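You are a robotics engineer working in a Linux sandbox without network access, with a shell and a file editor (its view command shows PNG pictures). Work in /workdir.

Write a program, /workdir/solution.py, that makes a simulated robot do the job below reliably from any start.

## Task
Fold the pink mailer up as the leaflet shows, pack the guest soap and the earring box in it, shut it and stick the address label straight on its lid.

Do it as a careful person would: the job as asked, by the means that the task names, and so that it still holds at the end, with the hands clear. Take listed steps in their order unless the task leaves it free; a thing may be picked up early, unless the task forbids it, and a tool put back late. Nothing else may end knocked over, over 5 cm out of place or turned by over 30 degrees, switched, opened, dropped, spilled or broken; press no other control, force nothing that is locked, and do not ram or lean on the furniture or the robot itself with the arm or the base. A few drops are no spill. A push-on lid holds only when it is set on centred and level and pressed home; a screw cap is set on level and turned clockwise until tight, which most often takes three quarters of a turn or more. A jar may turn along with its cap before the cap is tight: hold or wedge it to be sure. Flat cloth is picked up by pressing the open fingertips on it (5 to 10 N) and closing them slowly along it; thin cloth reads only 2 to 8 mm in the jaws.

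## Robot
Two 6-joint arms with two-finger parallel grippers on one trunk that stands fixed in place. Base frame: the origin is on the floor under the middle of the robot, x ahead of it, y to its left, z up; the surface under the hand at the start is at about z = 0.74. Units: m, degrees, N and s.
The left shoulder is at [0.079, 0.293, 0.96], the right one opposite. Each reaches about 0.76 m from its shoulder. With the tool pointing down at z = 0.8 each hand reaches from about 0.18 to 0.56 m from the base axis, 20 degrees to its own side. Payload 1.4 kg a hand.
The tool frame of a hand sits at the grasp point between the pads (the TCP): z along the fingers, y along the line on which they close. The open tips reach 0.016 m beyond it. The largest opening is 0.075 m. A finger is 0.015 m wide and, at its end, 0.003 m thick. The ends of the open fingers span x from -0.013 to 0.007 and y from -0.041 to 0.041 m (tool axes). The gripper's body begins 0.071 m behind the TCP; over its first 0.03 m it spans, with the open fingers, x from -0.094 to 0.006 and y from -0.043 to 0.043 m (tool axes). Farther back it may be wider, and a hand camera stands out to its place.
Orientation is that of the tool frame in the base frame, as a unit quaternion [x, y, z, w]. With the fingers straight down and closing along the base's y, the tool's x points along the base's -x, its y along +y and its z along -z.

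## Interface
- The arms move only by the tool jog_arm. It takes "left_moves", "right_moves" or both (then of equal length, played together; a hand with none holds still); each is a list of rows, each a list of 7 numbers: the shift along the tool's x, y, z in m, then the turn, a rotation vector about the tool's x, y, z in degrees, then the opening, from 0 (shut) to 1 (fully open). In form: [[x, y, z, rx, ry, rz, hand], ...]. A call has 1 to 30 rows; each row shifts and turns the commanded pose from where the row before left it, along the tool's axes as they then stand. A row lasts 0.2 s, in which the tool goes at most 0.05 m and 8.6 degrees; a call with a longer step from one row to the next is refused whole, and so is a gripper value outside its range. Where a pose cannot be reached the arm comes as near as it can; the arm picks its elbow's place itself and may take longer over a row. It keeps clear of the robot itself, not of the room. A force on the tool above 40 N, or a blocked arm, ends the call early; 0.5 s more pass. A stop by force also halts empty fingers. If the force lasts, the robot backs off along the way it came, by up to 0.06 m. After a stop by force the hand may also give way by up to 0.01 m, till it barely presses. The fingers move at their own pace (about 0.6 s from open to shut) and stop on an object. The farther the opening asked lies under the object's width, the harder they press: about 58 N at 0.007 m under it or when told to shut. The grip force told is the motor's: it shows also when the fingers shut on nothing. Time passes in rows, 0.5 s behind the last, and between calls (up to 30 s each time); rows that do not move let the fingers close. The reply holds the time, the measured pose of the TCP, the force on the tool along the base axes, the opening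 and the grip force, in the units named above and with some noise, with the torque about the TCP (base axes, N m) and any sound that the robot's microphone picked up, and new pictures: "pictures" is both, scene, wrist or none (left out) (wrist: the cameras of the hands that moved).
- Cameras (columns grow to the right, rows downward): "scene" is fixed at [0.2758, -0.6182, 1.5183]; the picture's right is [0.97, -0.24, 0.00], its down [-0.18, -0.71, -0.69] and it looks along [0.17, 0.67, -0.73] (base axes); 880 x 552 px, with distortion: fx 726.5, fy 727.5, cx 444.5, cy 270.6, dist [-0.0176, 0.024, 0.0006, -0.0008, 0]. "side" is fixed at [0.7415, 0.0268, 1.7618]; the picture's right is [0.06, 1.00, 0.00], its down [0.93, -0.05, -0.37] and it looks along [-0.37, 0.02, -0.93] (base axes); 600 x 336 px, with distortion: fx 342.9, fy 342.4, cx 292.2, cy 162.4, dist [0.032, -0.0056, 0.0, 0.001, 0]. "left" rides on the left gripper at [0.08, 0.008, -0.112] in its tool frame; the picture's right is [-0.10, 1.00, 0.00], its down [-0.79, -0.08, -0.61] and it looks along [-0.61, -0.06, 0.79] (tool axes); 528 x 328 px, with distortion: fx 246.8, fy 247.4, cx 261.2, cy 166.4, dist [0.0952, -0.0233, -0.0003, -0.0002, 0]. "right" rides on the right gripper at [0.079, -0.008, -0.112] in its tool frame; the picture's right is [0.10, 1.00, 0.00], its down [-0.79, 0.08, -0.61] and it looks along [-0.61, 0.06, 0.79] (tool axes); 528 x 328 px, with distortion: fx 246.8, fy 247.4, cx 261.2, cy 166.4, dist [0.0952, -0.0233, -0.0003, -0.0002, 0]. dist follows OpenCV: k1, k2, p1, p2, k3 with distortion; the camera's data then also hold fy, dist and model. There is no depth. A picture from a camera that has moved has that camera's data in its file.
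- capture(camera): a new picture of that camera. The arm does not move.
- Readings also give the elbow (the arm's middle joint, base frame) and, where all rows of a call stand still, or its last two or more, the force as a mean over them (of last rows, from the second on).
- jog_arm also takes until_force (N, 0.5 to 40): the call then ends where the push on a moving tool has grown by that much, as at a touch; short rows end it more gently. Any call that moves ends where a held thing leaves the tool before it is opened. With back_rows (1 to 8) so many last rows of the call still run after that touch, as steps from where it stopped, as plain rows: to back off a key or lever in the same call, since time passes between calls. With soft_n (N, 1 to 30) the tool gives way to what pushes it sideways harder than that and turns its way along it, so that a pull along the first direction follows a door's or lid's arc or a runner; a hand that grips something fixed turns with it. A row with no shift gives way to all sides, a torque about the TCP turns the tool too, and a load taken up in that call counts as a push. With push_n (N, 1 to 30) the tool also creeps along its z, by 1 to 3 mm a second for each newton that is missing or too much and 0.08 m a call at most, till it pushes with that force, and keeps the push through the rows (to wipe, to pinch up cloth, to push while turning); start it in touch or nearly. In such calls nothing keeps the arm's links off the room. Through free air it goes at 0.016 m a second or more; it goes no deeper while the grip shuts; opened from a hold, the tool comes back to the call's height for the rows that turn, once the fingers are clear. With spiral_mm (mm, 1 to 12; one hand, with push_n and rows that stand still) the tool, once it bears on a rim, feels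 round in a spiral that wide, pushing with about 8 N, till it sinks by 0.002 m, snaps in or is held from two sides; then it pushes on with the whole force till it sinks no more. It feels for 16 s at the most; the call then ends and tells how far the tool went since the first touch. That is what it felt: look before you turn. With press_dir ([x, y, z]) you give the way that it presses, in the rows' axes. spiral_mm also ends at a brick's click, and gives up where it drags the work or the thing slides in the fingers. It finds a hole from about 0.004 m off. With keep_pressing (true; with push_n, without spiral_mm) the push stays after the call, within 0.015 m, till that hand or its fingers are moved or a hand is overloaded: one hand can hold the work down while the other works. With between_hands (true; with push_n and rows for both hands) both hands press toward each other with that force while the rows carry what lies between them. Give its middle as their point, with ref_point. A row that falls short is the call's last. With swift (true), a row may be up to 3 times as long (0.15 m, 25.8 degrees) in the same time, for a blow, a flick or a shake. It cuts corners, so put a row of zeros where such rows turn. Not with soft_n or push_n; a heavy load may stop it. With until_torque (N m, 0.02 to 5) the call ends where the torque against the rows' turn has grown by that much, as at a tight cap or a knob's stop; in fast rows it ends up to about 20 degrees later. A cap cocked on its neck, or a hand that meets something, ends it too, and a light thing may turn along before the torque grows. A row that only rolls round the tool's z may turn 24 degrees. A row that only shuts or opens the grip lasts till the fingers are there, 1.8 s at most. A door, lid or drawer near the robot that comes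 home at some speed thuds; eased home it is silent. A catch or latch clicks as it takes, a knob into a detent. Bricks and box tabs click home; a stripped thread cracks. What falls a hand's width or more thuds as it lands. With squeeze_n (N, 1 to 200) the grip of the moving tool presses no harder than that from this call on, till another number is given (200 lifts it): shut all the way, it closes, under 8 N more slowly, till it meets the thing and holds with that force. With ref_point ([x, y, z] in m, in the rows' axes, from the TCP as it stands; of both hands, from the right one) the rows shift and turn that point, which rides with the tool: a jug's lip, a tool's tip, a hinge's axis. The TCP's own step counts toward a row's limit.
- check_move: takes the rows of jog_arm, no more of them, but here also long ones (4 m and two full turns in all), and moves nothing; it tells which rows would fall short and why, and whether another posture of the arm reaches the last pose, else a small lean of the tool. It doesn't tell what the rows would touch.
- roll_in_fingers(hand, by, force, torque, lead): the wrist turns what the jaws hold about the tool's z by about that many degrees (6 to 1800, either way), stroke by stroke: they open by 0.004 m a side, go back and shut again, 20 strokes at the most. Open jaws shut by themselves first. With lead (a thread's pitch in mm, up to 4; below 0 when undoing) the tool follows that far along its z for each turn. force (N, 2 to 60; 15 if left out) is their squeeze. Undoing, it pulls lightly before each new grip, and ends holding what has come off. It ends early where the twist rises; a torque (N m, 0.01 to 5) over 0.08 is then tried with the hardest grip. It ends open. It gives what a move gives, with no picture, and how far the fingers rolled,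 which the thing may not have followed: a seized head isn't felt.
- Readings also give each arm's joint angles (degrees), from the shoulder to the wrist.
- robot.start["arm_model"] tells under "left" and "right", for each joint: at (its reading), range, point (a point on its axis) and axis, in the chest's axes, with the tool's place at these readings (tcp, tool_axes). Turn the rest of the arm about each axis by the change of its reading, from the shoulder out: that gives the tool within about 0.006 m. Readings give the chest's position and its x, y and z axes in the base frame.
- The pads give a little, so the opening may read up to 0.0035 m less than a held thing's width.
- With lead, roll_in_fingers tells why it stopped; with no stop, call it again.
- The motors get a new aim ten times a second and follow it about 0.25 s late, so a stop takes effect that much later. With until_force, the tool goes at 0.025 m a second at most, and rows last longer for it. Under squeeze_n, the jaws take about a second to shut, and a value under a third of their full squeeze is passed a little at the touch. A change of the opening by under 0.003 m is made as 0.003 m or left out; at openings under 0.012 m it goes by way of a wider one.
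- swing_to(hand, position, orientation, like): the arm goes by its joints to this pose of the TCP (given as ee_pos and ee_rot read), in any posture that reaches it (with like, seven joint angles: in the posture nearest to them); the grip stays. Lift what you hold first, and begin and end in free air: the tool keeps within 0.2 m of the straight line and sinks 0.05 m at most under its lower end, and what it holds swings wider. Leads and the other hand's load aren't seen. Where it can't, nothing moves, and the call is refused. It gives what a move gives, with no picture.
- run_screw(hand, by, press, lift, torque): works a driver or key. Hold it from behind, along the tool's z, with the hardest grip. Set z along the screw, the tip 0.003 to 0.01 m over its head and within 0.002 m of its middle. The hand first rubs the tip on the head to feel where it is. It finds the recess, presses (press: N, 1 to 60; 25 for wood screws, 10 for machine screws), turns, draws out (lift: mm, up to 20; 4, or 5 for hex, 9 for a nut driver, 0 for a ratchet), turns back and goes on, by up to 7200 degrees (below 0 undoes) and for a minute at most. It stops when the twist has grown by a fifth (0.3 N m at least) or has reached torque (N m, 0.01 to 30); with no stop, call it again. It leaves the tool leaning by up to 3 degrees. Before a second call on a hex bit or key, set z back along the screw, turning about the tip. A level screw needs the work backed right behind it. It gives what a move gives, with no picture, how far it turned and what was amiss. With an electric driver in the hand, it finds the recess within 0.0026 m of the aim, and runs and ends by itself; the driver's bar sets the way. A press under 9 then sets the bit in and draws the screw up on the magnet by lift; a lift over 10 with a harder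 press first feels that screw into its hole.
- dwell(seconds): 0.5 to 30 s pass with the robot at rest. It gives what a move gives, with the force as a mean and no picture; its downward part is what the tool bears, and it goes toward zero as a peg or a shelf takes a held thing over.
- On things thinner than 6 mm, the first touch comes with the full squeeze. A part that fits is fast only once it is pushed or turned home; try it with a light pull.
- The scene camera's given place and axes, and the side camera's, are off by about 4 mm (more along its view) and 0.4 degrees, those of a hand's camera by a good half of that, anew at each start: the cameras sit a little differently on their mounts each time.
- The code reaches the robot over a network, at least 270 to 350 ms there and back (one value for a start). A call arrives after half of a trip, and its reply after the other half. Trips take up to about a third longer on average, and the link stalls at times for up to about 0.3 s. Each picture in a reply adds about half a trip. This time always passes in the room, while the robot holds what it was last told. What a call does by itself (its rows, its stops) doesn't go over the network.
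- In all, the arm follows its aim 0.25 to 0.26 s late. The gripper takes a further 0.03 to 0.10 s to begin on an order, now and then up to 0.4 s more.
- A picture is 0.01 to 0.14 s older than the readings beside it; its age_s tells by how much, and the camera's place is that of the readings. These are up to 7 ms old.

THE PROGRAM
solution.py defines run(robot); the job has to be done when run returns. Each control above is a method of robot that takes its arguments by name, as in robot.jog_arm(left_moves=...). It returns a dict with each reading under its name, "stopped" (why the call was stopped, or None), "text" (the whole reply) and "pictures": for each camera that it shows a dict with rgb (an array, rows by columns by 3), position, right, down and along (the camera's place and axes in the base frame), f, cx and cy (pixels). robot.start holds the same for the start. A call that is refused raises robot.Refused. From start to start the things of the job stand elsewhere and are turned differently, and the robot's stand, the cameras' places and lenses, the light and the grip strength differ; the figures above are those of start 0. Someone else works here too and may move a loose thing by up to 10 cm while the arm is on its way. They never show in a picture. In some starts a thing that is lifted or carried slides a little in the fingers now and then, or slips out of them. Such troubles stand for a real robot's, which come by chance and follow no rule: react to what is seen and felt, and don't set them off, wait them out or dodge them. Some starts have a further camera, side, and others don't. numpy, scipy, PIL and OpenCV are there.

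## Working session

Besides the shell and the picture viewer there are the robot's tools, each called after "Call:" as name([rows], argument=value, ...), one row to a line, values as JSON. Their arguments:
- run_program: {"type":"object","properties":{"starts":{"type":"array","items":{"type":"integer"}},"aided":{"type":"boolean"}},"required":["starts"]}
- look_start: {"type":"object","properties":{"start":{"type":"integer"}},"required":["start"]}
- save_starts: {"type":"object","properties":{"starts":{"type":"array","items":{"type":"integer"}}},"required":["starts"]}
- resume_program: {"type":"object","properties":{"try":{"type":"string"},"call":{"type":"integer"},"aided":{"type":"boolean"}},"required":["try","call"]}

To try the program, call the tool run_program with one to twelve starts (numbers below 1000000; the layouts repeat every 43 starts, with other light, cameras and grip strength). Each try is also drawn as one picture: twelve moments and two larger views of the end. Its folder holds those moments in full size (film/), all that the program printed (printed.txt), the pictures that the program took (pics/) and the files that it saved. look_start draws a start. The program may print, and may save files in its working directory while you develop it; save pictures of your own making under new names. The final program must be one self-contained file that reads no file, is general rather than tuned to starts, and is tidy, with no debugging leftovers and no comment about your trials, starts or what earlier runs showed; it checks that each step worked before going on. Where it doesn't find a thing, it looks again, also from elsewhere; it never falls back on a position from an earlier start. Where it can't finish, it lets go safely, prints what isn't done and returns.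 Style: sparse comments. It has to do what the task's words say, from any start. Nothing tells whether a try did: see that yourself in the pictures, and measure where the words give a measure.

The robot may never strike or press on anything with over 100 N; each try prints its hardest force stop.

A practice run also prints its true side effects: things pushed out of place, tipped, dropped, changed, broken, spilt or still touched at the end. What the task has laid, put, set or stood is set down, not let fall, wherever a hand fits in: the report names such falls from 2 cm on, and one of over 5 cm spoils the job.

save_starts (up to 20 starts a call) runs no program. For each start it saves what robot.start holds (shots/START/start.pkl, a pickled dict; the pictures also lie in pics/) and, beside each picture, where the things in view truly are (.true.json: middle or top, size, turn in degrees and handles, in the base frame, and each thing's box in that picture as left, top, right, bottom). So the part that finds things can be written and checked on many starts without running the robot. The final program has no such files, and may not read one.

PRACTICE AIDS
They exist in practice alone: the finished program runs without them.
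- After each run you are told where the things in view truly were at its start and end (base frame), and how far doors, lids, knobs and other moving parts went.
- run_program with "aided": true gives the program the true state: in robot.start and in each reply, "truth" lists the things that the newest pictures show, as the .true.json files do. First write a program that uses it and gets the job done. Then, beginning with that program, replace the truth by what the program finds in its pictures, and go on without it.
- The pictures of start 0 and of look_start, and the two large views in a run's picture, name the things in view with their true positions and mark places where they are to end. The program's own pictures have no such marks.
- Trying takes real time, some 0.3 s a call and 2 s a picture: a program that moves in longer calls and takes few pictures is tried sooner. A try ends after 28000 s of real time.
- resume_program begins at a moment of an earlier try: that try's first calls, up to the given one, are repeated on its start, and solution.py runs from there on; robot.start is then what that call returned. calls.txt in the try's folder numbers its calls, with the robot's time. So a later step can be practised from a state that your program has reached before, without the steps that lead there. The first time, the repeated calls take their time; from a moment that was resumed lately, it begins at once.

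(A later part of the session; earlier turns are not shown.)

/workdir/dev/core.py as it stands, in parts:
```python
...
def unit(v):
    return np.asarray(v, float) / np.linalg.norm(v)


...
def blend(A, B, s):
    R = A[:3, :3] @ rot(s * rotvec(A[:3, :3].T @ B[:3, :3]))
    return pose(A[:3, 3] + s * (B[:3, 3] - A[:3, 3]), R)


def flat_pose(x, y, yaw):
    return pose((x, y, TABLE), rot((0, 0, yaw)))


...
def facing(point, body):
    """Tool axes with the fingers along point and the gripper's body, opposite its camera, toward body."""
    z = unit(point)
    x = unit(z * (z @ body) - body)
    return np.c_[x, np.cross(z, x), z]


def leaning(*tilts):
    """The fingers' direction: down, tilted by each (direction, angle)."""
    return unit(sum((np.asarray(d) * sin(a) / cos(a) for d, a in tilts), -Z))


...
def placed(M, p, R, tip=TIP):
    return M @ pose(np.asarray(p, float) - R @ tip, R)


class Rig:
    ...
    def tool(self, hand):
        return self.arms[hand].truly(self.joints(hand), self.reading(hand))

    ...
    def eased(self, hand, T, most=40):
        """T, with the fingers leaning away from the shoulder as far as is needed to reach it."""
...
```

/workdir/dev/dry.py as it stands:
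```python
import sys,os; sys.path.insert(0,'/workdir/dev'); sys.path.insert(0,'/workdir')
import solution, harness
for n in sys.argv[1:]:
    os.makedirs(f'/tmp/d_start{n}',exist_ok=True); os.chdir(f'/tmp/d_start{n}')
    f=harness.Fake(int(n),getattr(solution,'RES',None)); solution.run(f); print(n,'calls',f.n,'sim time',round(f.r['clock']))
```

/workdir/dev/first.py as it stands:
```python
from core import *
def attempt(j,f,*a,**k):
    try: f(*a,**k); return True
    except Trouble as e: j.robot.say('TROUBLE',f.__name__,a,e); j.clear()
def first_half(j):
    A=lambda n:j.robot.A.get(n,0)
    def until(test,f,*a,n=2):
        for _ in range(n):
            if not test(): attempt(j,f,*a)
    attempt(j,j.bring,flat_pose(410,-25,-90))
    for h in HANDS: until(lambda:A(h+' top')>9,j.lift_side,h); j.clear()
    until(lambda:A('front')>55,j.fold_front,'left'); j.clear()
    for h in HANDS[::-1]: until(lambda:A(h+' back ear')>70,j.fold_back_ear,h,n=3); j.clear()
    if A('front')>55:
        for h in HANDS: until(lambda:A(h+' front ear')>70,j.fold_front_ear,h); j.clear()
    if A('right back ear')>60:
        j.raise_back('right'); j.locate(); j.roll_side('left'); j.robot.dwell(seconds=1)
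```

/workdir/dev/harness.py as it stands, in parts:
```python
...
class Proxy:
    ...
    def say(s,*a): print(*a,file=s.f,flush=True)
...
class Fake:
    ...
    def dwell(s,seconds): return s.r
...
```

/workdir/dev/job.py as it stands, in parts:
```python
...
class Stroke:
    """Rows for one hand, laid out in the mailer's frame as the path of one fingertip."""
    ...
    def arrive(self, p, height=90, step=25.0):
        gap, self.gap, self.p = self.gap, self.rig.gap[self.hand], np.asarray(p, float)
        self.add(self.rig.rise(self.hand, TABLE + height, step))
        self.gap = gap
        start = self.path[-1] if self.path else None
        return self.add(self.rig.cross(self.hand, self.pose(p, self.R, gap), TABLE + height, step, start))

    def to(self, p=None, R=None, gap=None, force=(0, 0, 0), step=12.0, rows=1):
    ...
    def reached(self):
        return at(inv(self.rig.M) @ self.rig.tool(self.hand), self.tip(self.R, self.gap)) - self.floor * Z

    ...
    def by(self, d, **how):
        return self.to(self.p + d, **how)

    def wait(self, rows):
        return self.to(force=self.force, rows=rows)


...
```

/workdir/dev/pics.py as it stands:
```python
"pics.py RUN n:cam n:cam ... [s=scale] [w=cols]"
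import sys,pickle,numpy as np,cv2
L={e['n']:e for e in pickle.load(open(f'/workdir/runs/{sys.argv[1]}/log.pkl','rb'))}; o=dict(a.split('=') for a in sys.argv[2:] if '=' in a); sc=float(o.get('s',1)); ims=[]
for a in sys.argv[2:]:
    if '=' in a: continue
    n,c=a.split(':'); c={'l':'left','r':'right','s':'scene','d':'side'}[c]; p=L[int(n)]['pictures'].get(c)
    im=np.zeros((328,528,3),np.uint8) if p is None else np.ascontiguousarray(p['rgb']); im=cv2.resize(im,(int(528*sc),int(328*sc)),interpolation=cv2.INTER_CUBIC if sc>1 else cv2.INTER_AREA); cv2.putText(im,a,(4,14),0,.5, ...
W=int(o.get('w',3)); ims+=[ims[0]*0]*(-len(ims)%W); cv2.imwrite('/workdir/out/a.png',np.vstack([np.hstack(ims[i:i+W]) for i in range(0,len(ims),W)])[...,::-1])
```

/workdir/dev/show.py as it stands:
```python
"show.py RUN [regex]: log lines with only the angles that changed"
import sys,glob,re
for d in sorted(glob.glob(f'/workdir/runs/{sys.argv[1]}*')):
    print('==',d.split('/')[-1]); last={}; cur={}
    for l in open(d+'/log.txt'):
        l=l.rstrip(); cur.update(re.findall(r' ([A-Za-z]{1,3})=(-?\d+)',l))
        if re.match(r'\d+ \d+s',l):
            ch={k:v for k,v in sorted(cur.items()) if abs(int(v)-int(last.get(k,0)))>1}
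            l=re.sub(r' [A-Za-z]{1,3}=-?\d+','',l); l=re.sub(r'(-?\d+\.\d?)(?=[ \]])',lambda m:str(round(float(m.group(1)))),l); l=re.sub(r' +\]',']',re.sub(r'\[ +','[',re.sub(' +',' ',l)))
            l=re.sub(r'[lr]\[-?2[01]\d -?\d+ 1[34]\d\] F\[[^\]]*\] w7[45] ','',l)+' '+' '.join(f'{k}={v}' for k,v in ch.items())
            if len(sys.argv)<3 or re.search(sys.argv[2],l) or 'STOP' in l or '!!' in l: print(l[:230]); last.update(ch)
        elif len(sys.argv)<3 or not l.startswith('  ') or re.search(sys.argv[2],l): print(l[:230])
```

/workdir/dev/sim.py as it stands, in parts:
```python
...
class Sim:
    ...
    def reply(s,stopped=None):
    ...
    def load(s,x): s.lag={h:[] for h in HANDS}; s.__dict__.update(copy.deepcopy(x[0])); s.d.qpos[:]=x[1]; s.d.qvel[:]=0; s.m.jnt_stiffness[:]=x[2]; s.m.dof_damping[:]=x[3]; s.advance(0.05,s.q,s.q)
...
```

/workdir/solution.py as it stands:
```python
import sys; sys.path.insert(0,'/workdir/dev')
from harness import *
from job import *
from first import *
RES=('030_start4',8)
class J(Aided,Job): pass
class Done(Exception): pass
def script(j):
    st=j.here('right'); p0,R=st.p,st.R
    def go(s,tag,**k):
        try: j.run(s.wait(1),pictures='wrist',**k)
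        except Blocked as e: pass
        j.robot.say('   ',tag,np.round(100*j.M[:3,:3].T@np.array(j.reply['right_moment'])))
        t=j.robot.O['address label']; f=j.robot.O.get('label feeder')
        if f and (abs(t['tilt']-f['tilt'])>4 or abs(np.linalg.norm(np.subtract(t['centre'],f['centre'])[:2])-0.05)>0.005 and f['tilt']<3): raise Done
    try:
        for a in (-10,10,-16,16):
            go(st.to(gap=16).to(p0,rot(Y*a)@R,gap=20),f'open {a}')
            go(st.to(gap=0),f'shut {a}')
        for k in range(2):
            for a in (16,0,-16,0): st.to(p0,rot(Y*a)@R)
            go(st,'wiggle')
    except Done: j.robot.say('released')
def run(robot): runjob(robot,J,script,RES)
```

Call:
resume_program(try="030_start4", call=8, aided=true)

```text
start 4: the program ran to its end; ended at 52 s after 10 calls; force stops 0; side effects: order label is still touched; picture: runs/037_start4/film.png
truly, at the start (base frame, m): pink mailer middle [0.468, 0.057, 0.741], turned -105.0 degrees; guest soap middle [0.55, 0.389, 0.749], turned 145.0 degrees; pink mailer inside top [0.472, 0.056, 0.743], turned -105.0 degrees; earring box middle [0.404, 0.296, 0.749], turned -113.0 degrees; address label middle [0.543, -0.255, 0.815], turned -104.0 degrees; pink mailer left front ear middle [0.418, 0.186, 0.741], turned to -0.0 degrees (shut 90.0, open 0.0); pink mailer right front ear middle [0.362, -0.031, 0.741], turned to -0.0 degrees (shut 90.0, open 0.0); pink mailer front wall middle [0.389, 0.078, 0.741], turned to 0.0 degrees (shut 90.0, open 0.0); pink mailer left outer wall middle [0.499, 0.177, 0.741], turned to -0.0 degrees (shut 90.0, open 0.0); pink mailer left wall top middle [0.508, 0.21, 0.741], turned to -0.0 degrees (shut 90.0, open 0.0);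 pink mailer left inner wall middle [0.516, 0.242, 0.741], turned to -0.0 degrees (shut 90.0, open 0.0); pink mailer right inner wall middle [0.42, -0.127, 0.741], turned to -0.0 degrees (shut 90.0, open 0.0); pink mailer right wall top middle [0.429, -0.095, 0.741], turned to -0.0 degrees (shut 90.0, open 0.0); pink mailer right outer wall middle [0.437, -0.063, 0.741], turned to -0.0 degrees (shut 90.0, open 0.0); pink mailer left back ear middle [0.574, 0.146, 0.741], turned to 0.0 degrees (shut 90.0, open 0.0); pink mailer right back ear middle [0.518, -0.072, 0.741], turned to 0.0 degrees (shut 90.0, open 0.0)
truly, at the end (base frame, m): pink mailer middle [0.468, 0.057, 0.741], turned -105.0 degrees; guest soap middle [0.55, 0.389, 0.749], turned 145.0 degrees; pink mailer inside top [0.472, 0.056, 0.743], turned -105.0 degrees; earring box middle [0.404, 0.296, 0.749], turned -113.0 degrees; address label middle [0.542, -0.255, 0.82], turned -104.0 degrees; label feeder middle [0.591, -0.267, 0.777], turned -104.0 degrees; pink mailer left front ear middle [0.418, 0.186, 0.741], turned to -0.0 degrees (shut 90.0, open 0.0); pink mailer left wall top middle [0.508, 0.21, 0.741], turned to -0.0 degrees (shut 90.0, open 0.0); pink mailer left inner wall middle [0.516, 0.242, 0.741], turned to -0.0 degrees (shut 90.0, open 0.0); pink mailer left outer wall middle [0.499, 0.177, 0.741], turned to -0.0 degrees (shut 90.0, open 0.0); pink mailer right inner wall middle [0.42, -0.127, 0.741], turned to -0.0 degrees (shut 90.0, open 0.0); pink mailer right wall top middle [0.429, -0.095, 0.741], turned to -0.0 degrees (shut 90.0, open 0.0); pink mailer right back ear middle [0.518, -0.072, 0.741], turned to 0.0 degrees (shut 90.0, open 0.0); pink mailer left back ear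 middle [0.574, 0.146, 0.741], turned to 0.0 degrees (shut 90.0, open 0.0); pink mailer front wall middle [0.389, 0.078, 0.741], turned to 0.0 degrees (shut 90.0, open 0.0); pink mailer right lid wing middle [0.599, -0.084, 0.741], turned to 0.0 degrees (shut 90.0, open 0.0)
truly, parts that move: pink mailer left front ear turns from 90 (shut) to 0 (open) degrees: -0 at the start, -0 to -0 on the way, -0 at the end; pink mailer right front ear turns from 90 (shut) to 0 (open) degrees: -0 at the start, -0 to -0 on the way, -0 at the end; pink mailer front wall turns from 90 (shut) to 0 (open) degrees: 0 at the start, 0 to 0 on the way, 0 at the end; pink mailer left outer wall turns from 90 (shut) to 0 (open) degrees: -0 at the start, -0 to -0 on the way, -0 at the end; pink mailer left wall top turns from 90 (shut) to 0 (open) degrees: -0 at the start, -0 to -0 on the way, -0 at the end; pink mailer left inner wall turns from 90 (shut) to 0 (open) degrees: -0 at the start, -0 to -0 on the way, -0 at the end; pink mailer right inner wall turns from 90 (shut) to 0 (open) degrees: -0 at the start, -0 to -0 on the way, -0 at the end; pink mailer right wall top turns from 90 (shut) to 0 (open) degrees: -0 at the start, -0 to -0 on the way, -0 at the end
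```

```bash
cd /workdir; python3 dev/show.py 037 | sed -E 's/ M\([^)]*\)//' | cut -c1-150
```

```text
== 037_start4
9 29s go:11 r[4 -19 80] F[1 -1 -3] w18 
    open -10 [7. 4. 0.]
10 31s go:11 r[4 -20 78] F[-2 2 0] w1 label(0,-0,80,-0,t0) 
    shut -10 [ -1.  80. -50.]
11 33s go:11 r[-3 -20 76] F[0 1 3] w19 label(0,-0,76,-0,t0) 
    open 10 [ -6. -11.  -6.]
12 35s go:11 r[-3 -20 77] F[1 -5 7] w1 label(0,-0,79,-0,t0) 
    shut 10 [   1. -114.   25.]
13 38s go:11 r[4 -20 80] F[1 -1 -3] w20 label(0,-0,74,-0,t0) 
    open -16 [10.  7.  3.]
14 40s go:11 r[4 -20 79] F[0 -2 0] w3 label(0,-0,80,-0,t0) 
    shut -16 [  2.  85. -64.]
15 42s go:11 r[-4 -20 77] F[0 1 4] w20 label(0,-0,76,-0,t0) 
    open 16 [-9. -6. -1.]
16 44s go:11 r[-4 -20 78] F[3 -6 6] w3 label(0,-0,79,-0,t0) 
    shut 16 [   3. -118.   39.]
17 48s go:11 r[-2 -21 78] F[-4 3 2] w0 label(0,-1,80,-0,t0) 
    wiggle [-12. -14. -44.]
18 52s go:11 r[-2 -20 78] F[-4 -3 4] w0 
    wiggle [ -7. -17. -49.]
wall 109
```

```bash
cd /workdir; python3 - <<'EOF'
s=open('solution.py').read()
a=s.index("        for a in (-10,10"); b=s.index("    except Done")
s=s[:a]+"""        go(st.to(gap=24).by(vec(0,-22,8)),'out'); p0=p0+X*13+Y*3
        go(st.to(p0-Y*25).wait(1).to(p0,step=8),'in')
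        go(st.to(p0+0.6*(p0-st.reached())),'adjust')
        go(st.to(gap=0).wait(1),'two tabs'); p0=st.p
        go(st.to(force=Z*8-Y*6),'pull')
        for s in (-1,1):
            for a in (8,12,15,18): go(st.to(p0,rot(Y*a*s)@R,force=-X*s*4),f'roll {a*s}')
            go(st.to(p0,R),'home')
"""+s[b:]
open('solution.py','w').write(s)
EOF
python3 dev/dry.py 4 2>&1 | tail -5
```

```text
4 calls 23 sim time 26
```

Call:
resume_program(try="030_start4", call=8, aided=true)

```text
start 4: the program ran to its end; ended at 47 s after 10 calls; force stops 0; side effects: order label is still touched; picture: runs/038_start4/film.png
truly, at the start (base frame, m): pink mailer middle [0.468, 0.057, 0.741], turned -105.0 degrees; guest soap middle [0.55, 0.389, 0.749], turned 145.0 degrees; pink mailer inside top [0.472, 0.056, 0.743], turned -105.0 degrees; earring box middle [0.404, 0.296, 0.749], turned -113.0 degrees; address label middle [0.543, -0.255, 0.815], turned -104.0 degrees; pink mailer left front ear middle [0.418, 0.186, 0.741], turned to -0.0 degrees (shut 90.0, open 0.0); pink mailer right front ear middle [0.362, -0.031, 0.741], turned to -0.0 degrees (shut 90.0, open 0.0); pink mailer front wall middle [0.389, 0.078, 0.741], turned to 0.0 degrees (shut 90.0, open 0.0); pink mailer left outer wall middle [0.499, 0.177, 0.741], turned to -0.0 degrees (shut 90.0, open 0.0); pink mailer left wall top middle [0.508, 0.21, 0.741], turned to -0.0 degrees (shut 90.0, open 0.0); pink mailer left inner wall middle [0.516, 0.242, 0.741], turned to -0.0 degrees (shut 90.0, open 0.0); pink mailer right inner wall middle [0.42, -0.127, 0.741], turned to -0.0 degrees (shut 90.0, open 0.0); pink mailer right wall top middle [0.429, -0.095, 0.741], turned to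 -0.0 degrees (shut 90.0, open 0.0); pink mailer right outer wall middle [0.437, -0.063, 0.741], turned to -0.0 degrees (shut 90.0, open 0.0); pink mailer left back ear middle [0.574, 0.146, 0.741], turned to 0.0 degrees (shut 90.0, open 0.0); pink mailer right back ear middle [0.518, -0.072, 0.741], turned to 0.0 degrees (shut 90.0, open 0.0)
truly, at the end (base frame, m): pink mailer middle [0.468, 0.057, 0.741], turned -105.0 degrees; guest soap middle [0.55, 0.389, 0.749], turned 145.0 degrees; pink mailer inside top [0.472, 0.056, 0.743], turned -105.0 degrees; earring box middle [0.404, 0.296, 0.749], turned -113.0 degrees; address label middle [0.532, -0.251, 0.822], turned -100.0 degrees; label feeder middle [0.591, -0.267, 0.777], turned -104.0 degrees; pink mailer left front ear middle [0.418, 0.186, 0.741], turned to -0.0 degrees (shut 90.0, open 0.0); pink mailer left wall top middle [0.508, 0.21, 0.741], turned to -0.0 degrees (shut 90.0, open 0.0); pink mailer left inner wall middle [0.516, 0.242, 0.741], turned to -0.0 degrees (shut 90.0, open 0.0); pink mailer left outer wall middle [0.499, 0.177, 0.741], turned to -0.0 degrees (shut 90.0, open 0.0); pink mailer right inner wall middle [0.42, -0.127, 0.741], turned to -0.0 degrees (shut 90.0, open 0.0); pink mailer left back ear middle [0.574, 0.146, 0.741], turned to 0.0 degrees (shut 90.0, open 0.0); pink mailer front wall middle [0.389, 0.078, 0.741], turned to 0.0 degrees (shut 90.0, open 0.0); pink mailer right wall top middle [0.429, -0.095, 0.741], turned to -0.0 degrees (shut 90.0, open 0.0); pink mailer right back ear middle [0.518, -0.072, 0.741], turned to 0.0 degrees (shut 90.0, open 0.0); pink mailer right lid wing middle [0.599, -0.084, 0.741], turned to 0.0 degrees (shut 90.0, open 0.0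)
truly, parts that move: pink mailer left front ear turns from 90 (shut) to 0 (open) degrees: -0 at the start, -0 to -0 on the way, -0 at the end; pink mailer right front ear turns from 90 (shut) to 0 (open) degrees: -0 at the start, -0 to -0 on the way, -0 at the end; pink mailer front wall turns from 90 (shut) to 0 (open) degrees: 0 at the start, 0 to 0 on the way, 0 at the end; pink mailer left outer wall turns from 90 (shut) to 0 (open) degrees: -0 at the start, -0 to -0 on the way, -0 at the end; pink mailer left wall top turns from 90 (shut) to 0 (open) degrees: -0 at the start, -0 to -0 on the way, -0 at the end; pink mailer left inner wall turns from 90 (shut) to 0 (open) degrees: -0 at the start, -0 to -0 on the way, -0 at the end; pink mailer right inner wall turns from 90 (shut) to 0 (open) degrees: -0 at the start, -0 to -0 on the way, -0 at the end; pink mailer right wall top turns from 90 (shut) to 0 (open) degrees: -0 at the start, -0 to -0 on the way, -0 at the end
```

```bash
cd /workdir; python3 dev/show.py 038 | sed -E 's/ M\([^)]*\)//' | cut -c1-150
```

```text
== 038_start4
9 30s go:11 r[-1 -43 79] F[0 1 -4] w24 
    out [-7. -8.  3.]
10 33s go:11 r[12 -15 82] F[-1 -2 2] w24 label(0,-0,77,-0,t0) 
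    in [11.  3. -5.]
11 34s go:11 r[13 -17 78] F[0 0 3] w24 label(0,-0,75,-0,t0) 
    adjust [ 2. -1. -9.]
12 36s go:11 r[13 -17 77] F[0 -2 2] w0 label(-0,1,80,-0,t0) 
    two tabs [-3. -5.  2.]
13 38s go:11 r[12 -17 79] F[0 3 -5] w0 
    pull [-14. -18. -20.]
14 40s go:11 r[15 -17 77] F[-1 0 0] w0 label(-0,1,81,-0,t0) 
    roll -8 [-8. 64. 16.]
15 42s go:11 r[15 -16 78] F[-1 -2 0] w1 label(-0,1,82,-0,t0) 
    roll -12 [ 7. 86. 32.]
16 43s go:11 r[15 -17 78] F[-3 0 0] w1 label(-0,1,83,-0,t0) 
    roll -15 [ 4. 78. 14.]
17 45s go:11 r[16 -17 78] F[-2 -2 0] w2 
    roll -18 [ 4. 78.  3.]
18 47s go:11 r[14 -18 73] F[-1 1 2] w0 label(-2,-12,82,4,t58) 
    home [-5. -8. -5.]
released
wall 96
```

```bash
cd /workdir
python3 - <<'EOF'
s=open('solution.py').read()
a=s.index("        go(st.to(gap=24).by(vec(0,-22,8))"); b=s.index("    except Done")
s=s[:a]+"""        go(st.to(p0-Y*130,force=-Y*12,step=15),'drag')
        st.to(st.reached()*(1,1,0)+Z*p0[2]); go(st,'ease'); p0=st.p
        f=j.robot.O['label feeder']; c=at(inv(j.M)@j.bias@flat_pose(1000*f['centre'][0],1000*f['centre'][1],f['yaw']),(-30,0,75))
        if isinstance(j.robot.rb,Fake): c=vec(-30,-80,75)
        Rl=j.M[:3,:3].T@j.eased('left',placed(j.M,c,facing(leaning((X,35),(Y,15)),X)),60)[:3,:3]
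        pin=Stroke(j,'left',Rl).arrive(c+Z*15,130).to(c,step=6).to(force=-Z*26,rows=3); go(pin,'pin')
        for f in (12,18,24,30,36): go(st.to(force=unit((0,-1,1))*f,rows=2),f'pull {f}')
        for f in (20,26,32): go(st.to(force=Z*f,rows=2),f'up {f}')
"""+s[b:]
s=s.replace("def script(j):","def script(j):\n    j.robot.O.setdefault('label feeder',dict(centre=[.591,-.267,.777],yaw=-104,tilt=0)); j.robot.O.setdefault('address label',dict(centre=[.543,-.255,.82],yaw=-104,tilt=0))")
open('solution.py','w').write(s)
EOF
python3 dev/dry.py 4 2>&1 | tail -8; python3 dev/pics.py 038_start4 12:r 15:r 17:r 18:r s=1.5 w=2
```

```text
    q = arm.joints_for(T, self.joints(hand))
  File "/workdir/dev/core.py", line 320, in joints_for
    q = self.solve(T, near) - self.error
        ~~~~~~~~~~^^^^^^^^^
  File "/workdir/dev/core.py", line 316, in solve
    raise Unreachable("a pose is out of reach")
core.Unreachable: a pose is out of reach
4 calls 10 sim time 5
```

View /workdir/out/a.png

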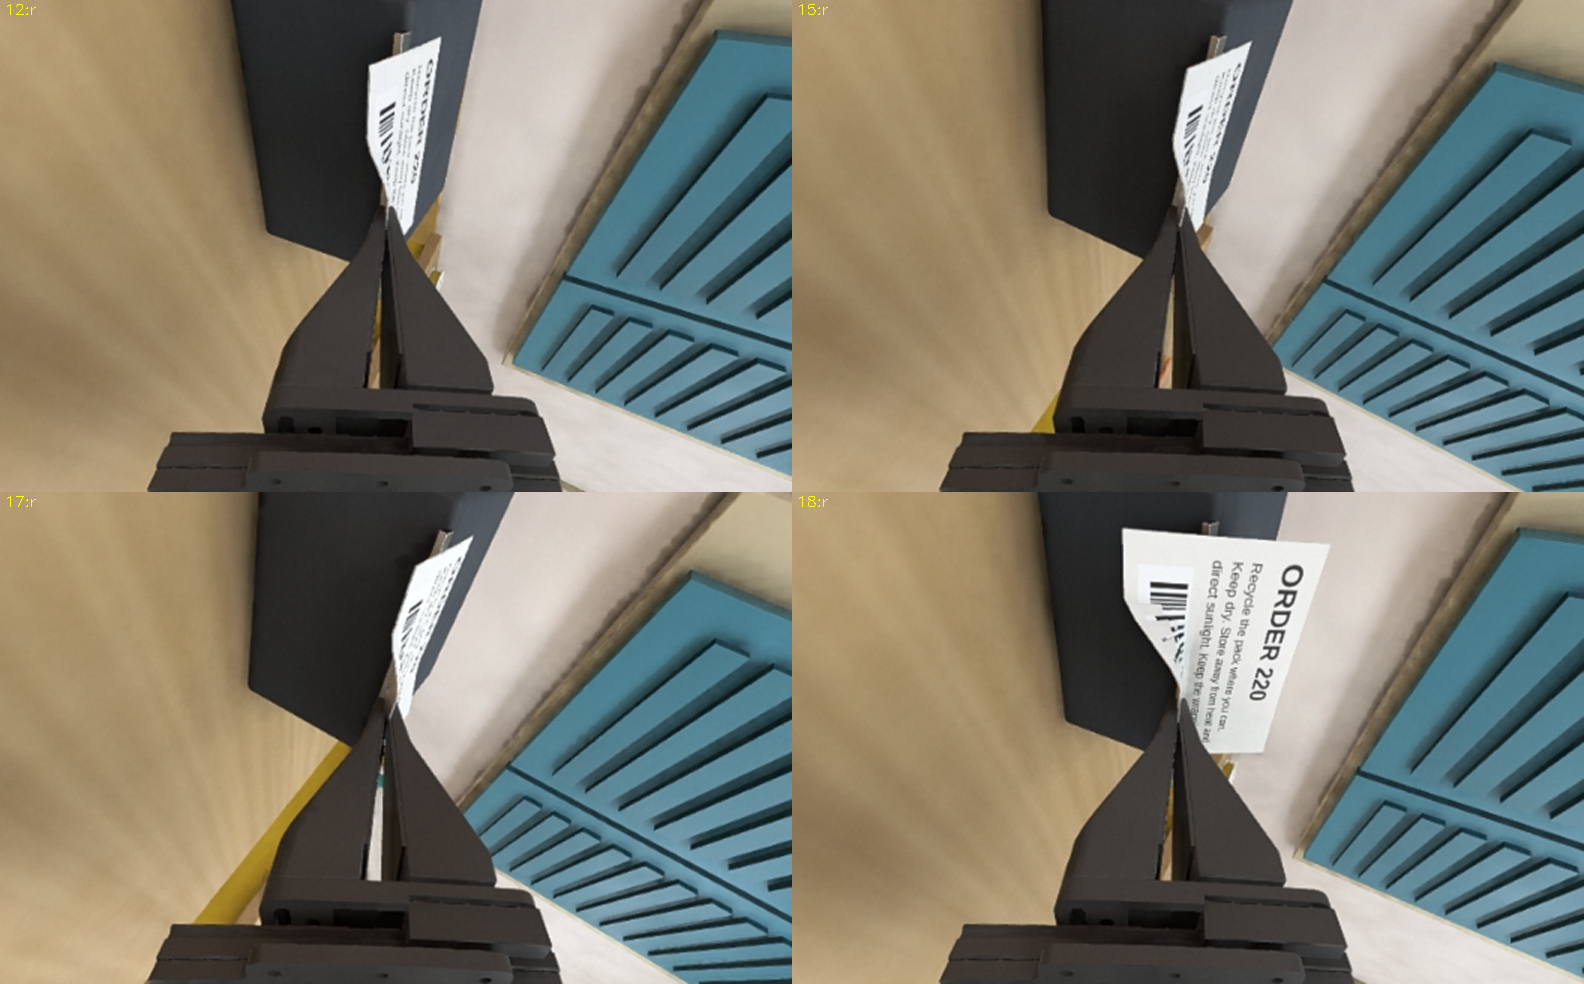

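```bash
cd /workdir; sed -i 's/leaning((X,35),(Y,15))/leaning((X,42),(Y,28))/; s/,(-30,0,75))/,(-35,-5,75))/' solution.py; python3 dev/dry.py 4 2>&1 | grep -v "^    [~^]" | tail -12
```

```text
call 17 clearance (11, 'body', 'finger', 0)
SHORT 18 0 right [ 30.   35.6 171.  -93.8 127.2 113.8]
SHORT 18 1 right [ 30.   35.6 171.  -93.8 127.2 113.8]
SHORT 18 2 right [ 30.   35.6 171.  -93.8 127.2 113.8]
SHORT 18 3 right [ 30.   35.6 171.  -93.8 127.2 113.8]
call 18 clearance (11, 'body', 'finger', 0)
SHORT 19 0 right [ 30.   35.6 171.  -93.8 127.2 113.8]
SHORT 19 1 right [ 30.   35.6 171.  -93.8 127.2 113.8]
SHORT 19 2 right [ 30.   35.6 171.  -93.8 127.2 113.8]
SHORT 19 3 right [ 30.   35.6 171.  -93.8 127.2 113.8]
call 19 clearance (11, 'body', 'finger', 0)
4 calls 19 sim time 24
```

```bash
cd /workdir; sed -i 's/p0-Y\*130,force=-Y\*12/p0-Y*90,force=-Y*11/; s/vec(-30,-80,75)/vec(-35,-45,75)/; s/unit((0,-1,1))\*f/unit((0,-0.5,1))*f/; /f.up {f}/d' solution.py; python3 dev/dry.py 4 2>&1 | grep -v "^    [~^]" | tail -12
```

```text
call 14 clearance (15, 'body', 'tip', 1)
SHORT 15 0 right [ 22.1  34.4 163.6 -92.4 122.4 110.4]
SHORT 15 1 right [ 22.1  34.4 163.6 -92.4 122.4 110.4]
SHORT 15 2 right [ 22.1  34.4 163.6 -92.4 122.4 110.4]
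SHORT 15 3 right [ 22.1  34.4 163.6 -92.4 122.4 110.4]
call 15 clearance (15, 'body', 'tip', 0)
SHORT 16 0 right [ 22.1  34.4 163.6 -92.4 122.4 110.4]
SHORT 16 1 right [ 22.1  34.4 163.6 -92.4 122.4 110.4]
SHORT 16 2 right [ 22.1  34.4 163.6 -92.4 122.4 110.4]
SHORT 16 3 right [ 22.1  34.4 163.6 -92.4 122.4 110.4]
call 16 clearance (15, 'body', 'tip', 0)
4 calls 16 sim time 18
```

```bash
cd /workdir; sed -i 's/unit((0,-0.5,1))\*f/-R[:,2]*f/' solution.py; python3 dev/dry.py 4 2>&1 | grep -v "^    [~^]" | tail -12
```

```text
call 11 clearance (38, 'body', 'finger', 21)
call 12 clearance (33, 'body', 'finger', 1)
call 13 clearance (31, 'body', 'finger', 1)
call 14 clearance (29, 'body', 'finger', 1)
call 15 clearance (27, 'body', 'finger', 1)
call 16 clearance (25, 'body', 'finger', 1)
4 calls 16 sim time 18
```

Call:
resume_program(try="030_start4", call=8, aided=true)

```text
start 4: the program ran to its end; ended at 47 s after 8 calls; force stops 0; side effects: order label feed is still touched; order label is still touched; picture: runs/039_start4/film.png
truly, at the start (base frame, m): pink mailer middle [0.468, 0.057, 0.741], turned -105.0 degrees; guest soap middle [0.55, 0.389, 0.749], turned 145.0 degrees; pink mailer inside top [0.472, 0.056, 0.743], turned -105.0 degrees; earring box middle [0.404, 0.296, 0.749], turned -113.0 degrees; address label middle [0.543, -0.255, 0.815], turned -104.0 degrees; pink mailer left front ear middle [0.418, 0.186, 0.741], turned to -0.0 degrees (shut 90.0, open 0.0); pink mailer right front ear middle [0.362, -0.031, 0.741], turned to -0.0 degrees (shut 90.0, open 0.0); pink mailer front wall middle [0.389, 0.078, 0.741], turned to 0.0 degrees (shut 90.0, open 0.0); pink mailer left outer wall middle [0.499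, 0.177, 0.741], turned to -0.0 degrees (shut 90.0, open 0.0); pink mailer left wall top middle [0.508, 0.21, 0.741], turned to -0.0 degrees (shut 90.0, open 0.0); pink mailer left inner wall middle [0.516, 0.242, 0.741], turned to -0.0 degrees (shut 90.0, open 0.0); pink mailer right inner wall middle [0.42, -0.127, 0.741], turned to -0.0 degrees (shut 90.0, open 0.0); pink mailer right wall top middle [0.429, -0.095, 0.741], turned to -0.0 degrees (shut 90.0, open 0.0); pink mailer right outer wall middle [0.437, -0.063, 0.741], turned to -0.0 degrees (shut 90.0, open 0.0); pink mailer left back ear middle [0.574, 0.146, 0.741], turned to 0.0 degrees (shut 90.0, open 0.0); pink mailer right back ear middle [0.518, -0.072, 0.741], turned to 0.0 degrees (shut 90.0, open 0.0)
truly, at the end (base frame, m): pink mailer middle [0.468, 0.057, 0.741], turned -105.0 degrees; guest soap middle [0.55, 0.389, 0.749], turned 145.0 degrees; pink mailer inside top [0.472, 0.056, 0.743], turned -105.0 degrees; earring box middle [0.404, 0.296, 0.749], turned -113.0 degrees; address label middle [0.454, -0.233, 0.82], turned -102.0 degrees; label feeder middle [0.503, -0.243, 0.777], turned -102.0 degrees; pink mailer right inner wall middle [0.42, -0.127, 0.741], turned to -0.0 degrees (shut 90.0, open 0.0); pink mailer right wall top middle [0.429, -0.095, 0.741], turned to -0.0 degrees (shut 90.0, open 0.0); pink mailer right back ear middle [0.518, -0.072, 0.741], turned to 0.0 degrees (shut 90.0, open 0.0); pink mailer right lid wing middle [0.599, -0.084, 0.741], turned to 0.0 degrees (shut 90.0, open 0.0); pink mailer right outer wall middle [0.437, -0.063, 0.741], turned to -0.0 degrees (shut 90.0, open 0.0); pink mailer right front ear middle [0.362, -0.031, 0.741], turned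 to -0.0 degrees (shut 90.0, open 0.0); pink mailer back wall middle [0.548, 0.037, 0.741], turned to -0.0 degrees (shut 90.0, open 0.0); pink mailer lid middle [0.625, 0.017, 0.741], turned to -0.0 degrees (shut 90.0, open 0.0); pink mailer tuck flap middle [0.7, -0.003, 0.741], turned to -0.0 degrees (shut 90.0, open 0.0); pink mailer front wall middle [0.389, 0.078, 0.741], turned to 0.0 degrees (shut 90.0, open 0.0)
truly, parts that move: pink mailer left front ear turns from 90 (shut) to 0 (open) degrees: -0 at the start, -0 to -0 on the way, -0 at the end; pink mailer right front ear turns from 90 (shut) to 0 (open) degrees: -0 at the start, -0 to -0 on the way, -0 at the end; pink mailer front wall turns from 90 (shut) to 0 (open) degrees: 0 at the start, 0 to 0 on the way, 0 at the end; pink mailer left outer wall turns from 90 (shut) to 0 (open) degrees: -0 at the start, -0 to -0 on the way, -0 at the end; pink mailer left wall top turns from 90 (shut) to 0 (open) degrees: -0 at the start, -0 to -0 on the way, -0 at the end; pink mailer left inner wall turns from 90 (shut) to 0 (open) degrees: -0 at the start, -0 to -0 on the way, -0 at the end; pink mailer right inner wall turns from 90 (shut) to 0 (open) degrees: -0 at the start, -0 to -0 on the way, -0 at the end; pink mailer right wall top turns from 90 (shut) to 0 (open) degrees: -0 at the start, -0 to -0 on the way, -0 at the end
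```

```bash
cd /workdir; python3 dev/show.py 039 | sed -E 's/ M\([^)]*\)//' | cut -c1-170
```

```text
== 039_start4
9 30s go:12 r[0 -113 76] F[1 9 0] w0 
    drag [  7. -21.  -7.]
10 32s go:12 r[2 -113 77] F[-3 7 0] w0 label(-0,-91,80,3,t0) feeder(-2,-41,37,3,t0) 
    ease [ -4. -17.   7.]
11 37s go:12 l[-34 -48 72] F[2 2 22] w0 
    pin [ 2. -3. 27.]
12 39s go:12 r[0 -115 77] F[2 16 0] w0 label(-0,-91,80,2,t0) feeder(-2,-41,37,2,t0) 
    pull 12 [-12.   7.  62.]
13 41s go:12 r[0 -115 77] F[3 14 -1] w0 feeder(-2,-42,37,2,t0) 
    pull 18 [-6.  5. 58.]
14 43s go:12 r[0 -115 77] F[-2 15 -1] w0 
    pull 24 [ -5. -24.  -9.]
15 45s go:12 r[-1 -116 77] F[3 19 1] w0 label(0,-92,80,2,t0) 
    pull 30 [-12. -13.  19.]
16 46s go:12 r[-1 -117 77] F[-2 21 0] w0 
    pull 36 [-12. -39. -30.]
wall 85
```

```bash
cd /workdir; python3 - <<'EOF'
s=open('solution.py').read()
s=s.replace("RES=('030_start4',8)","RES=('038_start4',17)")
a=s.index("        go(st.to(p0-Y*90"); b=s.index("    except Done")
s=s[:a]+"""        T0=j.aim['right']; tip=at(j.tool('right'),TIP)
        L=pickle.loads(pickle.load(open('/workdir/runs/038_start4/states.pkl','rb'))[18])['aim']['right']
        for k in range(1,9):
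            st.path=[blend(T0,L,k/8)]; st.gaps=[0]; j.run(st,pictures='wrist')
            j.robot.say('   ',k,np.round(100*j.M[:3,:3].T@np.array(j.reply['right_moment'])),j.reply['right_grasp_force'])
        j.robot.dwell(seconds=1)
"""+s[b:]
open('solution.py','w').write(s)
EOF
python3 dev/dry.py 4 2>&1 | grep -v "^    [~^]" | tail -12
```

```text
4 calls 25 sim time 10
```

Call:
resume_program(try="038_start4", call=17, aided=true)

```text
start 4: the program ran to its end; ended at 59 s after 9 calls; force stops 0; side effects: order label is still touched; picture: runs/040_start4/film.png
truly, at the start (base frame, m): pink mailer middle [0.468, 0.057, 0.741], turned -105.0 degrees; guest soap middle [0.55, 0.389, 0.749], turned 145.0 degrees; pink mailer inside top [0.472, 0.056, 0.743], turned -105.0 degrees; earring box middle [0.404, 0.296, 0.749], turned -113.0 degrees; address label middle [0.543, -0.255, 0.815], turned -104.0 degrees; pink mailer left front ear middle [0.418, 0.186, 0.741], turned to -0.0 degrees (shut 90.0, open 0.0); pink mailer right front ear middle [0.362, -0.031, 0.741], turned to -0.0 degrees (shut 90.0, open 0.0); pink mailer front wall middle [0.389, 0.078, 0.741], turned to 0.0 degrees (shut 90.0, open 0.0); pink mailer left outer wall middle [0.499, 0.177, 0.741], turned to -0.0 degrees (shut 90.0, open 0.0); pink mailer left wall top middle [0.508, 0.21, 0.741], turned to -0.0 degrees (shut 90.0, open 0.0); pink mailer left inner wall middle [0.516, 0.242, 0.741], turned to -0.0 degrees (shut 90.0, open 0.0); pink mailer right inner wall middle [0.42, -0.127, 0.741], turned to -0.0 degrees (shut 90.0, open 0.0); pink mailer right wall top middle [0.429, -0.095, 0.741], turned to -0.0 degrees (shut 90.0, open 0.0); pink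 mailer right outer wall middle [0.437, -0.063, 0.741], turned to -0.0 degrees (shut 90.0, open 0.0); pink mailer left back ear middle [0.574, 0.146, 0.741], turned to 0.0 degrees (shut 90.0, open 0.0); pink mailer right back ear middle [0.518, -0.072, 0.741], turned to 0.0 degrees (shut 90.0, open 0.0)
truly, at the end (base frame, m): pink mailer middle [0.468, 0.057, 0.741], turned -105.0 degrees; guest soap middle [0.55, 0.389, 0.749], turned 145.0 degrees; pink mailer inside top [0.472, 0.056, 0.743], turned -105.0 degrees; earring box middle [0.404, 0.296, 0.749], turned -113.0 degrees; address label middle [0.538, -0.252, 0.821], turned -101.0 degrees; label feeder middle [0.591, -0.267, 0.777], turned -104.0 degrees; pink mailer left front ear middle [0.418, 0.186, 0.741], turned to -0.0 degrees (shut 90.0, open 0.0); pink mailer left wall top middle [0.508, 0.21, 0.741], turned to -0.0 degrees (shut 90.0, open 0.0); pink mailer left inner wall middle [0.516, 0.242, 0.741], turned to -0.0 degrees (shut 90.0, open 0.0); pink mailer left outer wall middle [0.499, 0.177, 0.741], turned to -0.0 degrees (shut 90.0, open 0.0); pink mailer right inner wall middle [0.42, -0.127, 0.741], turned to -0.0 degrees (shut 90.0, open 0.0); pink mailer left back ear middle [0.574, 0.146, 0.741], turned to 0.0 degrees (shut 90.0, open 0.0); pink mailer front wall middle [0.389, 0.078, 0.741], turned to 0.0 degrees (shut 90.0, open 0.0); pink mailer right wall top middle [0.429, -0.095, 0.741], turned to -0.0 degrees (shut 90.0, open 0.0); pink mailer right back ear middle [0.518, -0.072, 0.741], turned to 0.0 degrees (shut 90.0, open 0.0); pink mailer right lid wing middle [0.599, -0.084, 0.741], turned to 0.0 degrees (shut 90.0, open 0.0)
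truly, parts that move: pink mailer left front ear turns from 90 (shut) to 0 (open) degrees: -0 at the start, -0 to -0 on the way, -0 at the end; pink mailer right front ear turns from 90 (shut) to 0 (open) degrees: -0 at the start, -0 to -0 on the way, -0 at the end; pink mailer front wall turns from 90 (shut) to 0 (open) degrees: 0 at the start, 0 to 0 on the way, 0 at the end; pink mailer left outer wall turns from 90 (shut) to 0 (open) degrees: -0 at the start, -0 to -0 on the way, -0 at the end; pink mailer left wall top turns from 90 (shut) to 0 (open) degrees: -0 at the start, -0 to -0 on the way, -0 at the end; pink mailer left inner wall turns from 90 (shut) to 0 (open) degrees: -0 at the start, -0 to -0 on the way, -0 at the end; pink mailer right inner wall turns from 90 (shut) to 0 (open) degrees: -0 at the start, -0 to -0 on the way, -0 at the end; pink mailer right wall top turns from 90 (shut) to 0 (open) degrees: -0 at the start, -0 to -0 on the way, -0 at the end
```

```bash
cd /workdir; python3 dev/show.py 040 | sed -E 's/ M\([^)]*\)//' | cut -c1-170
```

```text
== 040_start4
18 46s script:21 r[16 -17 78] F[-4 0 0] w2 
    1 [ 7. 57. -1.] 59.4
19 48s script:21 r[18 -15 81] F[-1 -2 0] w0 label(0,-6,87,2,t49) 
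    2 [ 2. 10.  8.] 59.1
20 49s script:21 r[26 -18 75] F[0 -1 3] w0 label(10,-14,81,1,t68) 
    3 [-2. -3. -3.] 59.9
21 51s script:21 r[24 -19 73] F[-1 0 3] w0 label(7,-13,79,2,t62) 
    4 [-11.  -8.  -2.] 60.4
22 52s script:21 r[23 -18 74] F[0 0 3] w0 label(6,-11,80,2,t58) 
    5 [-8. -9. -1.] 60.5
23 54s script:21 r[19 -19 74] F[0 -1 2] w0 label(3,-8,79,2,t47) 
    6 [-7. -7. -2.] 60.0
24 55s script:21 r[16 -18 74] F[-1 0 1] w0 label(-1,-5,78,3,t36) 
    7 [-9. -6. -6.] 59.8
25 57s script:21 r[14 -18 75] F[-1 0 3] w0 label(-1,-8,82,3,t47) 
    8 [ -8. -11.  -5.] 60.4
26 59s script:23 l[-452 -214 99] F[1 1 0] w75 r[14 -18 76] F[1 0 2] w0 label(-2,-6,81,3,t39) 
wall 57
```

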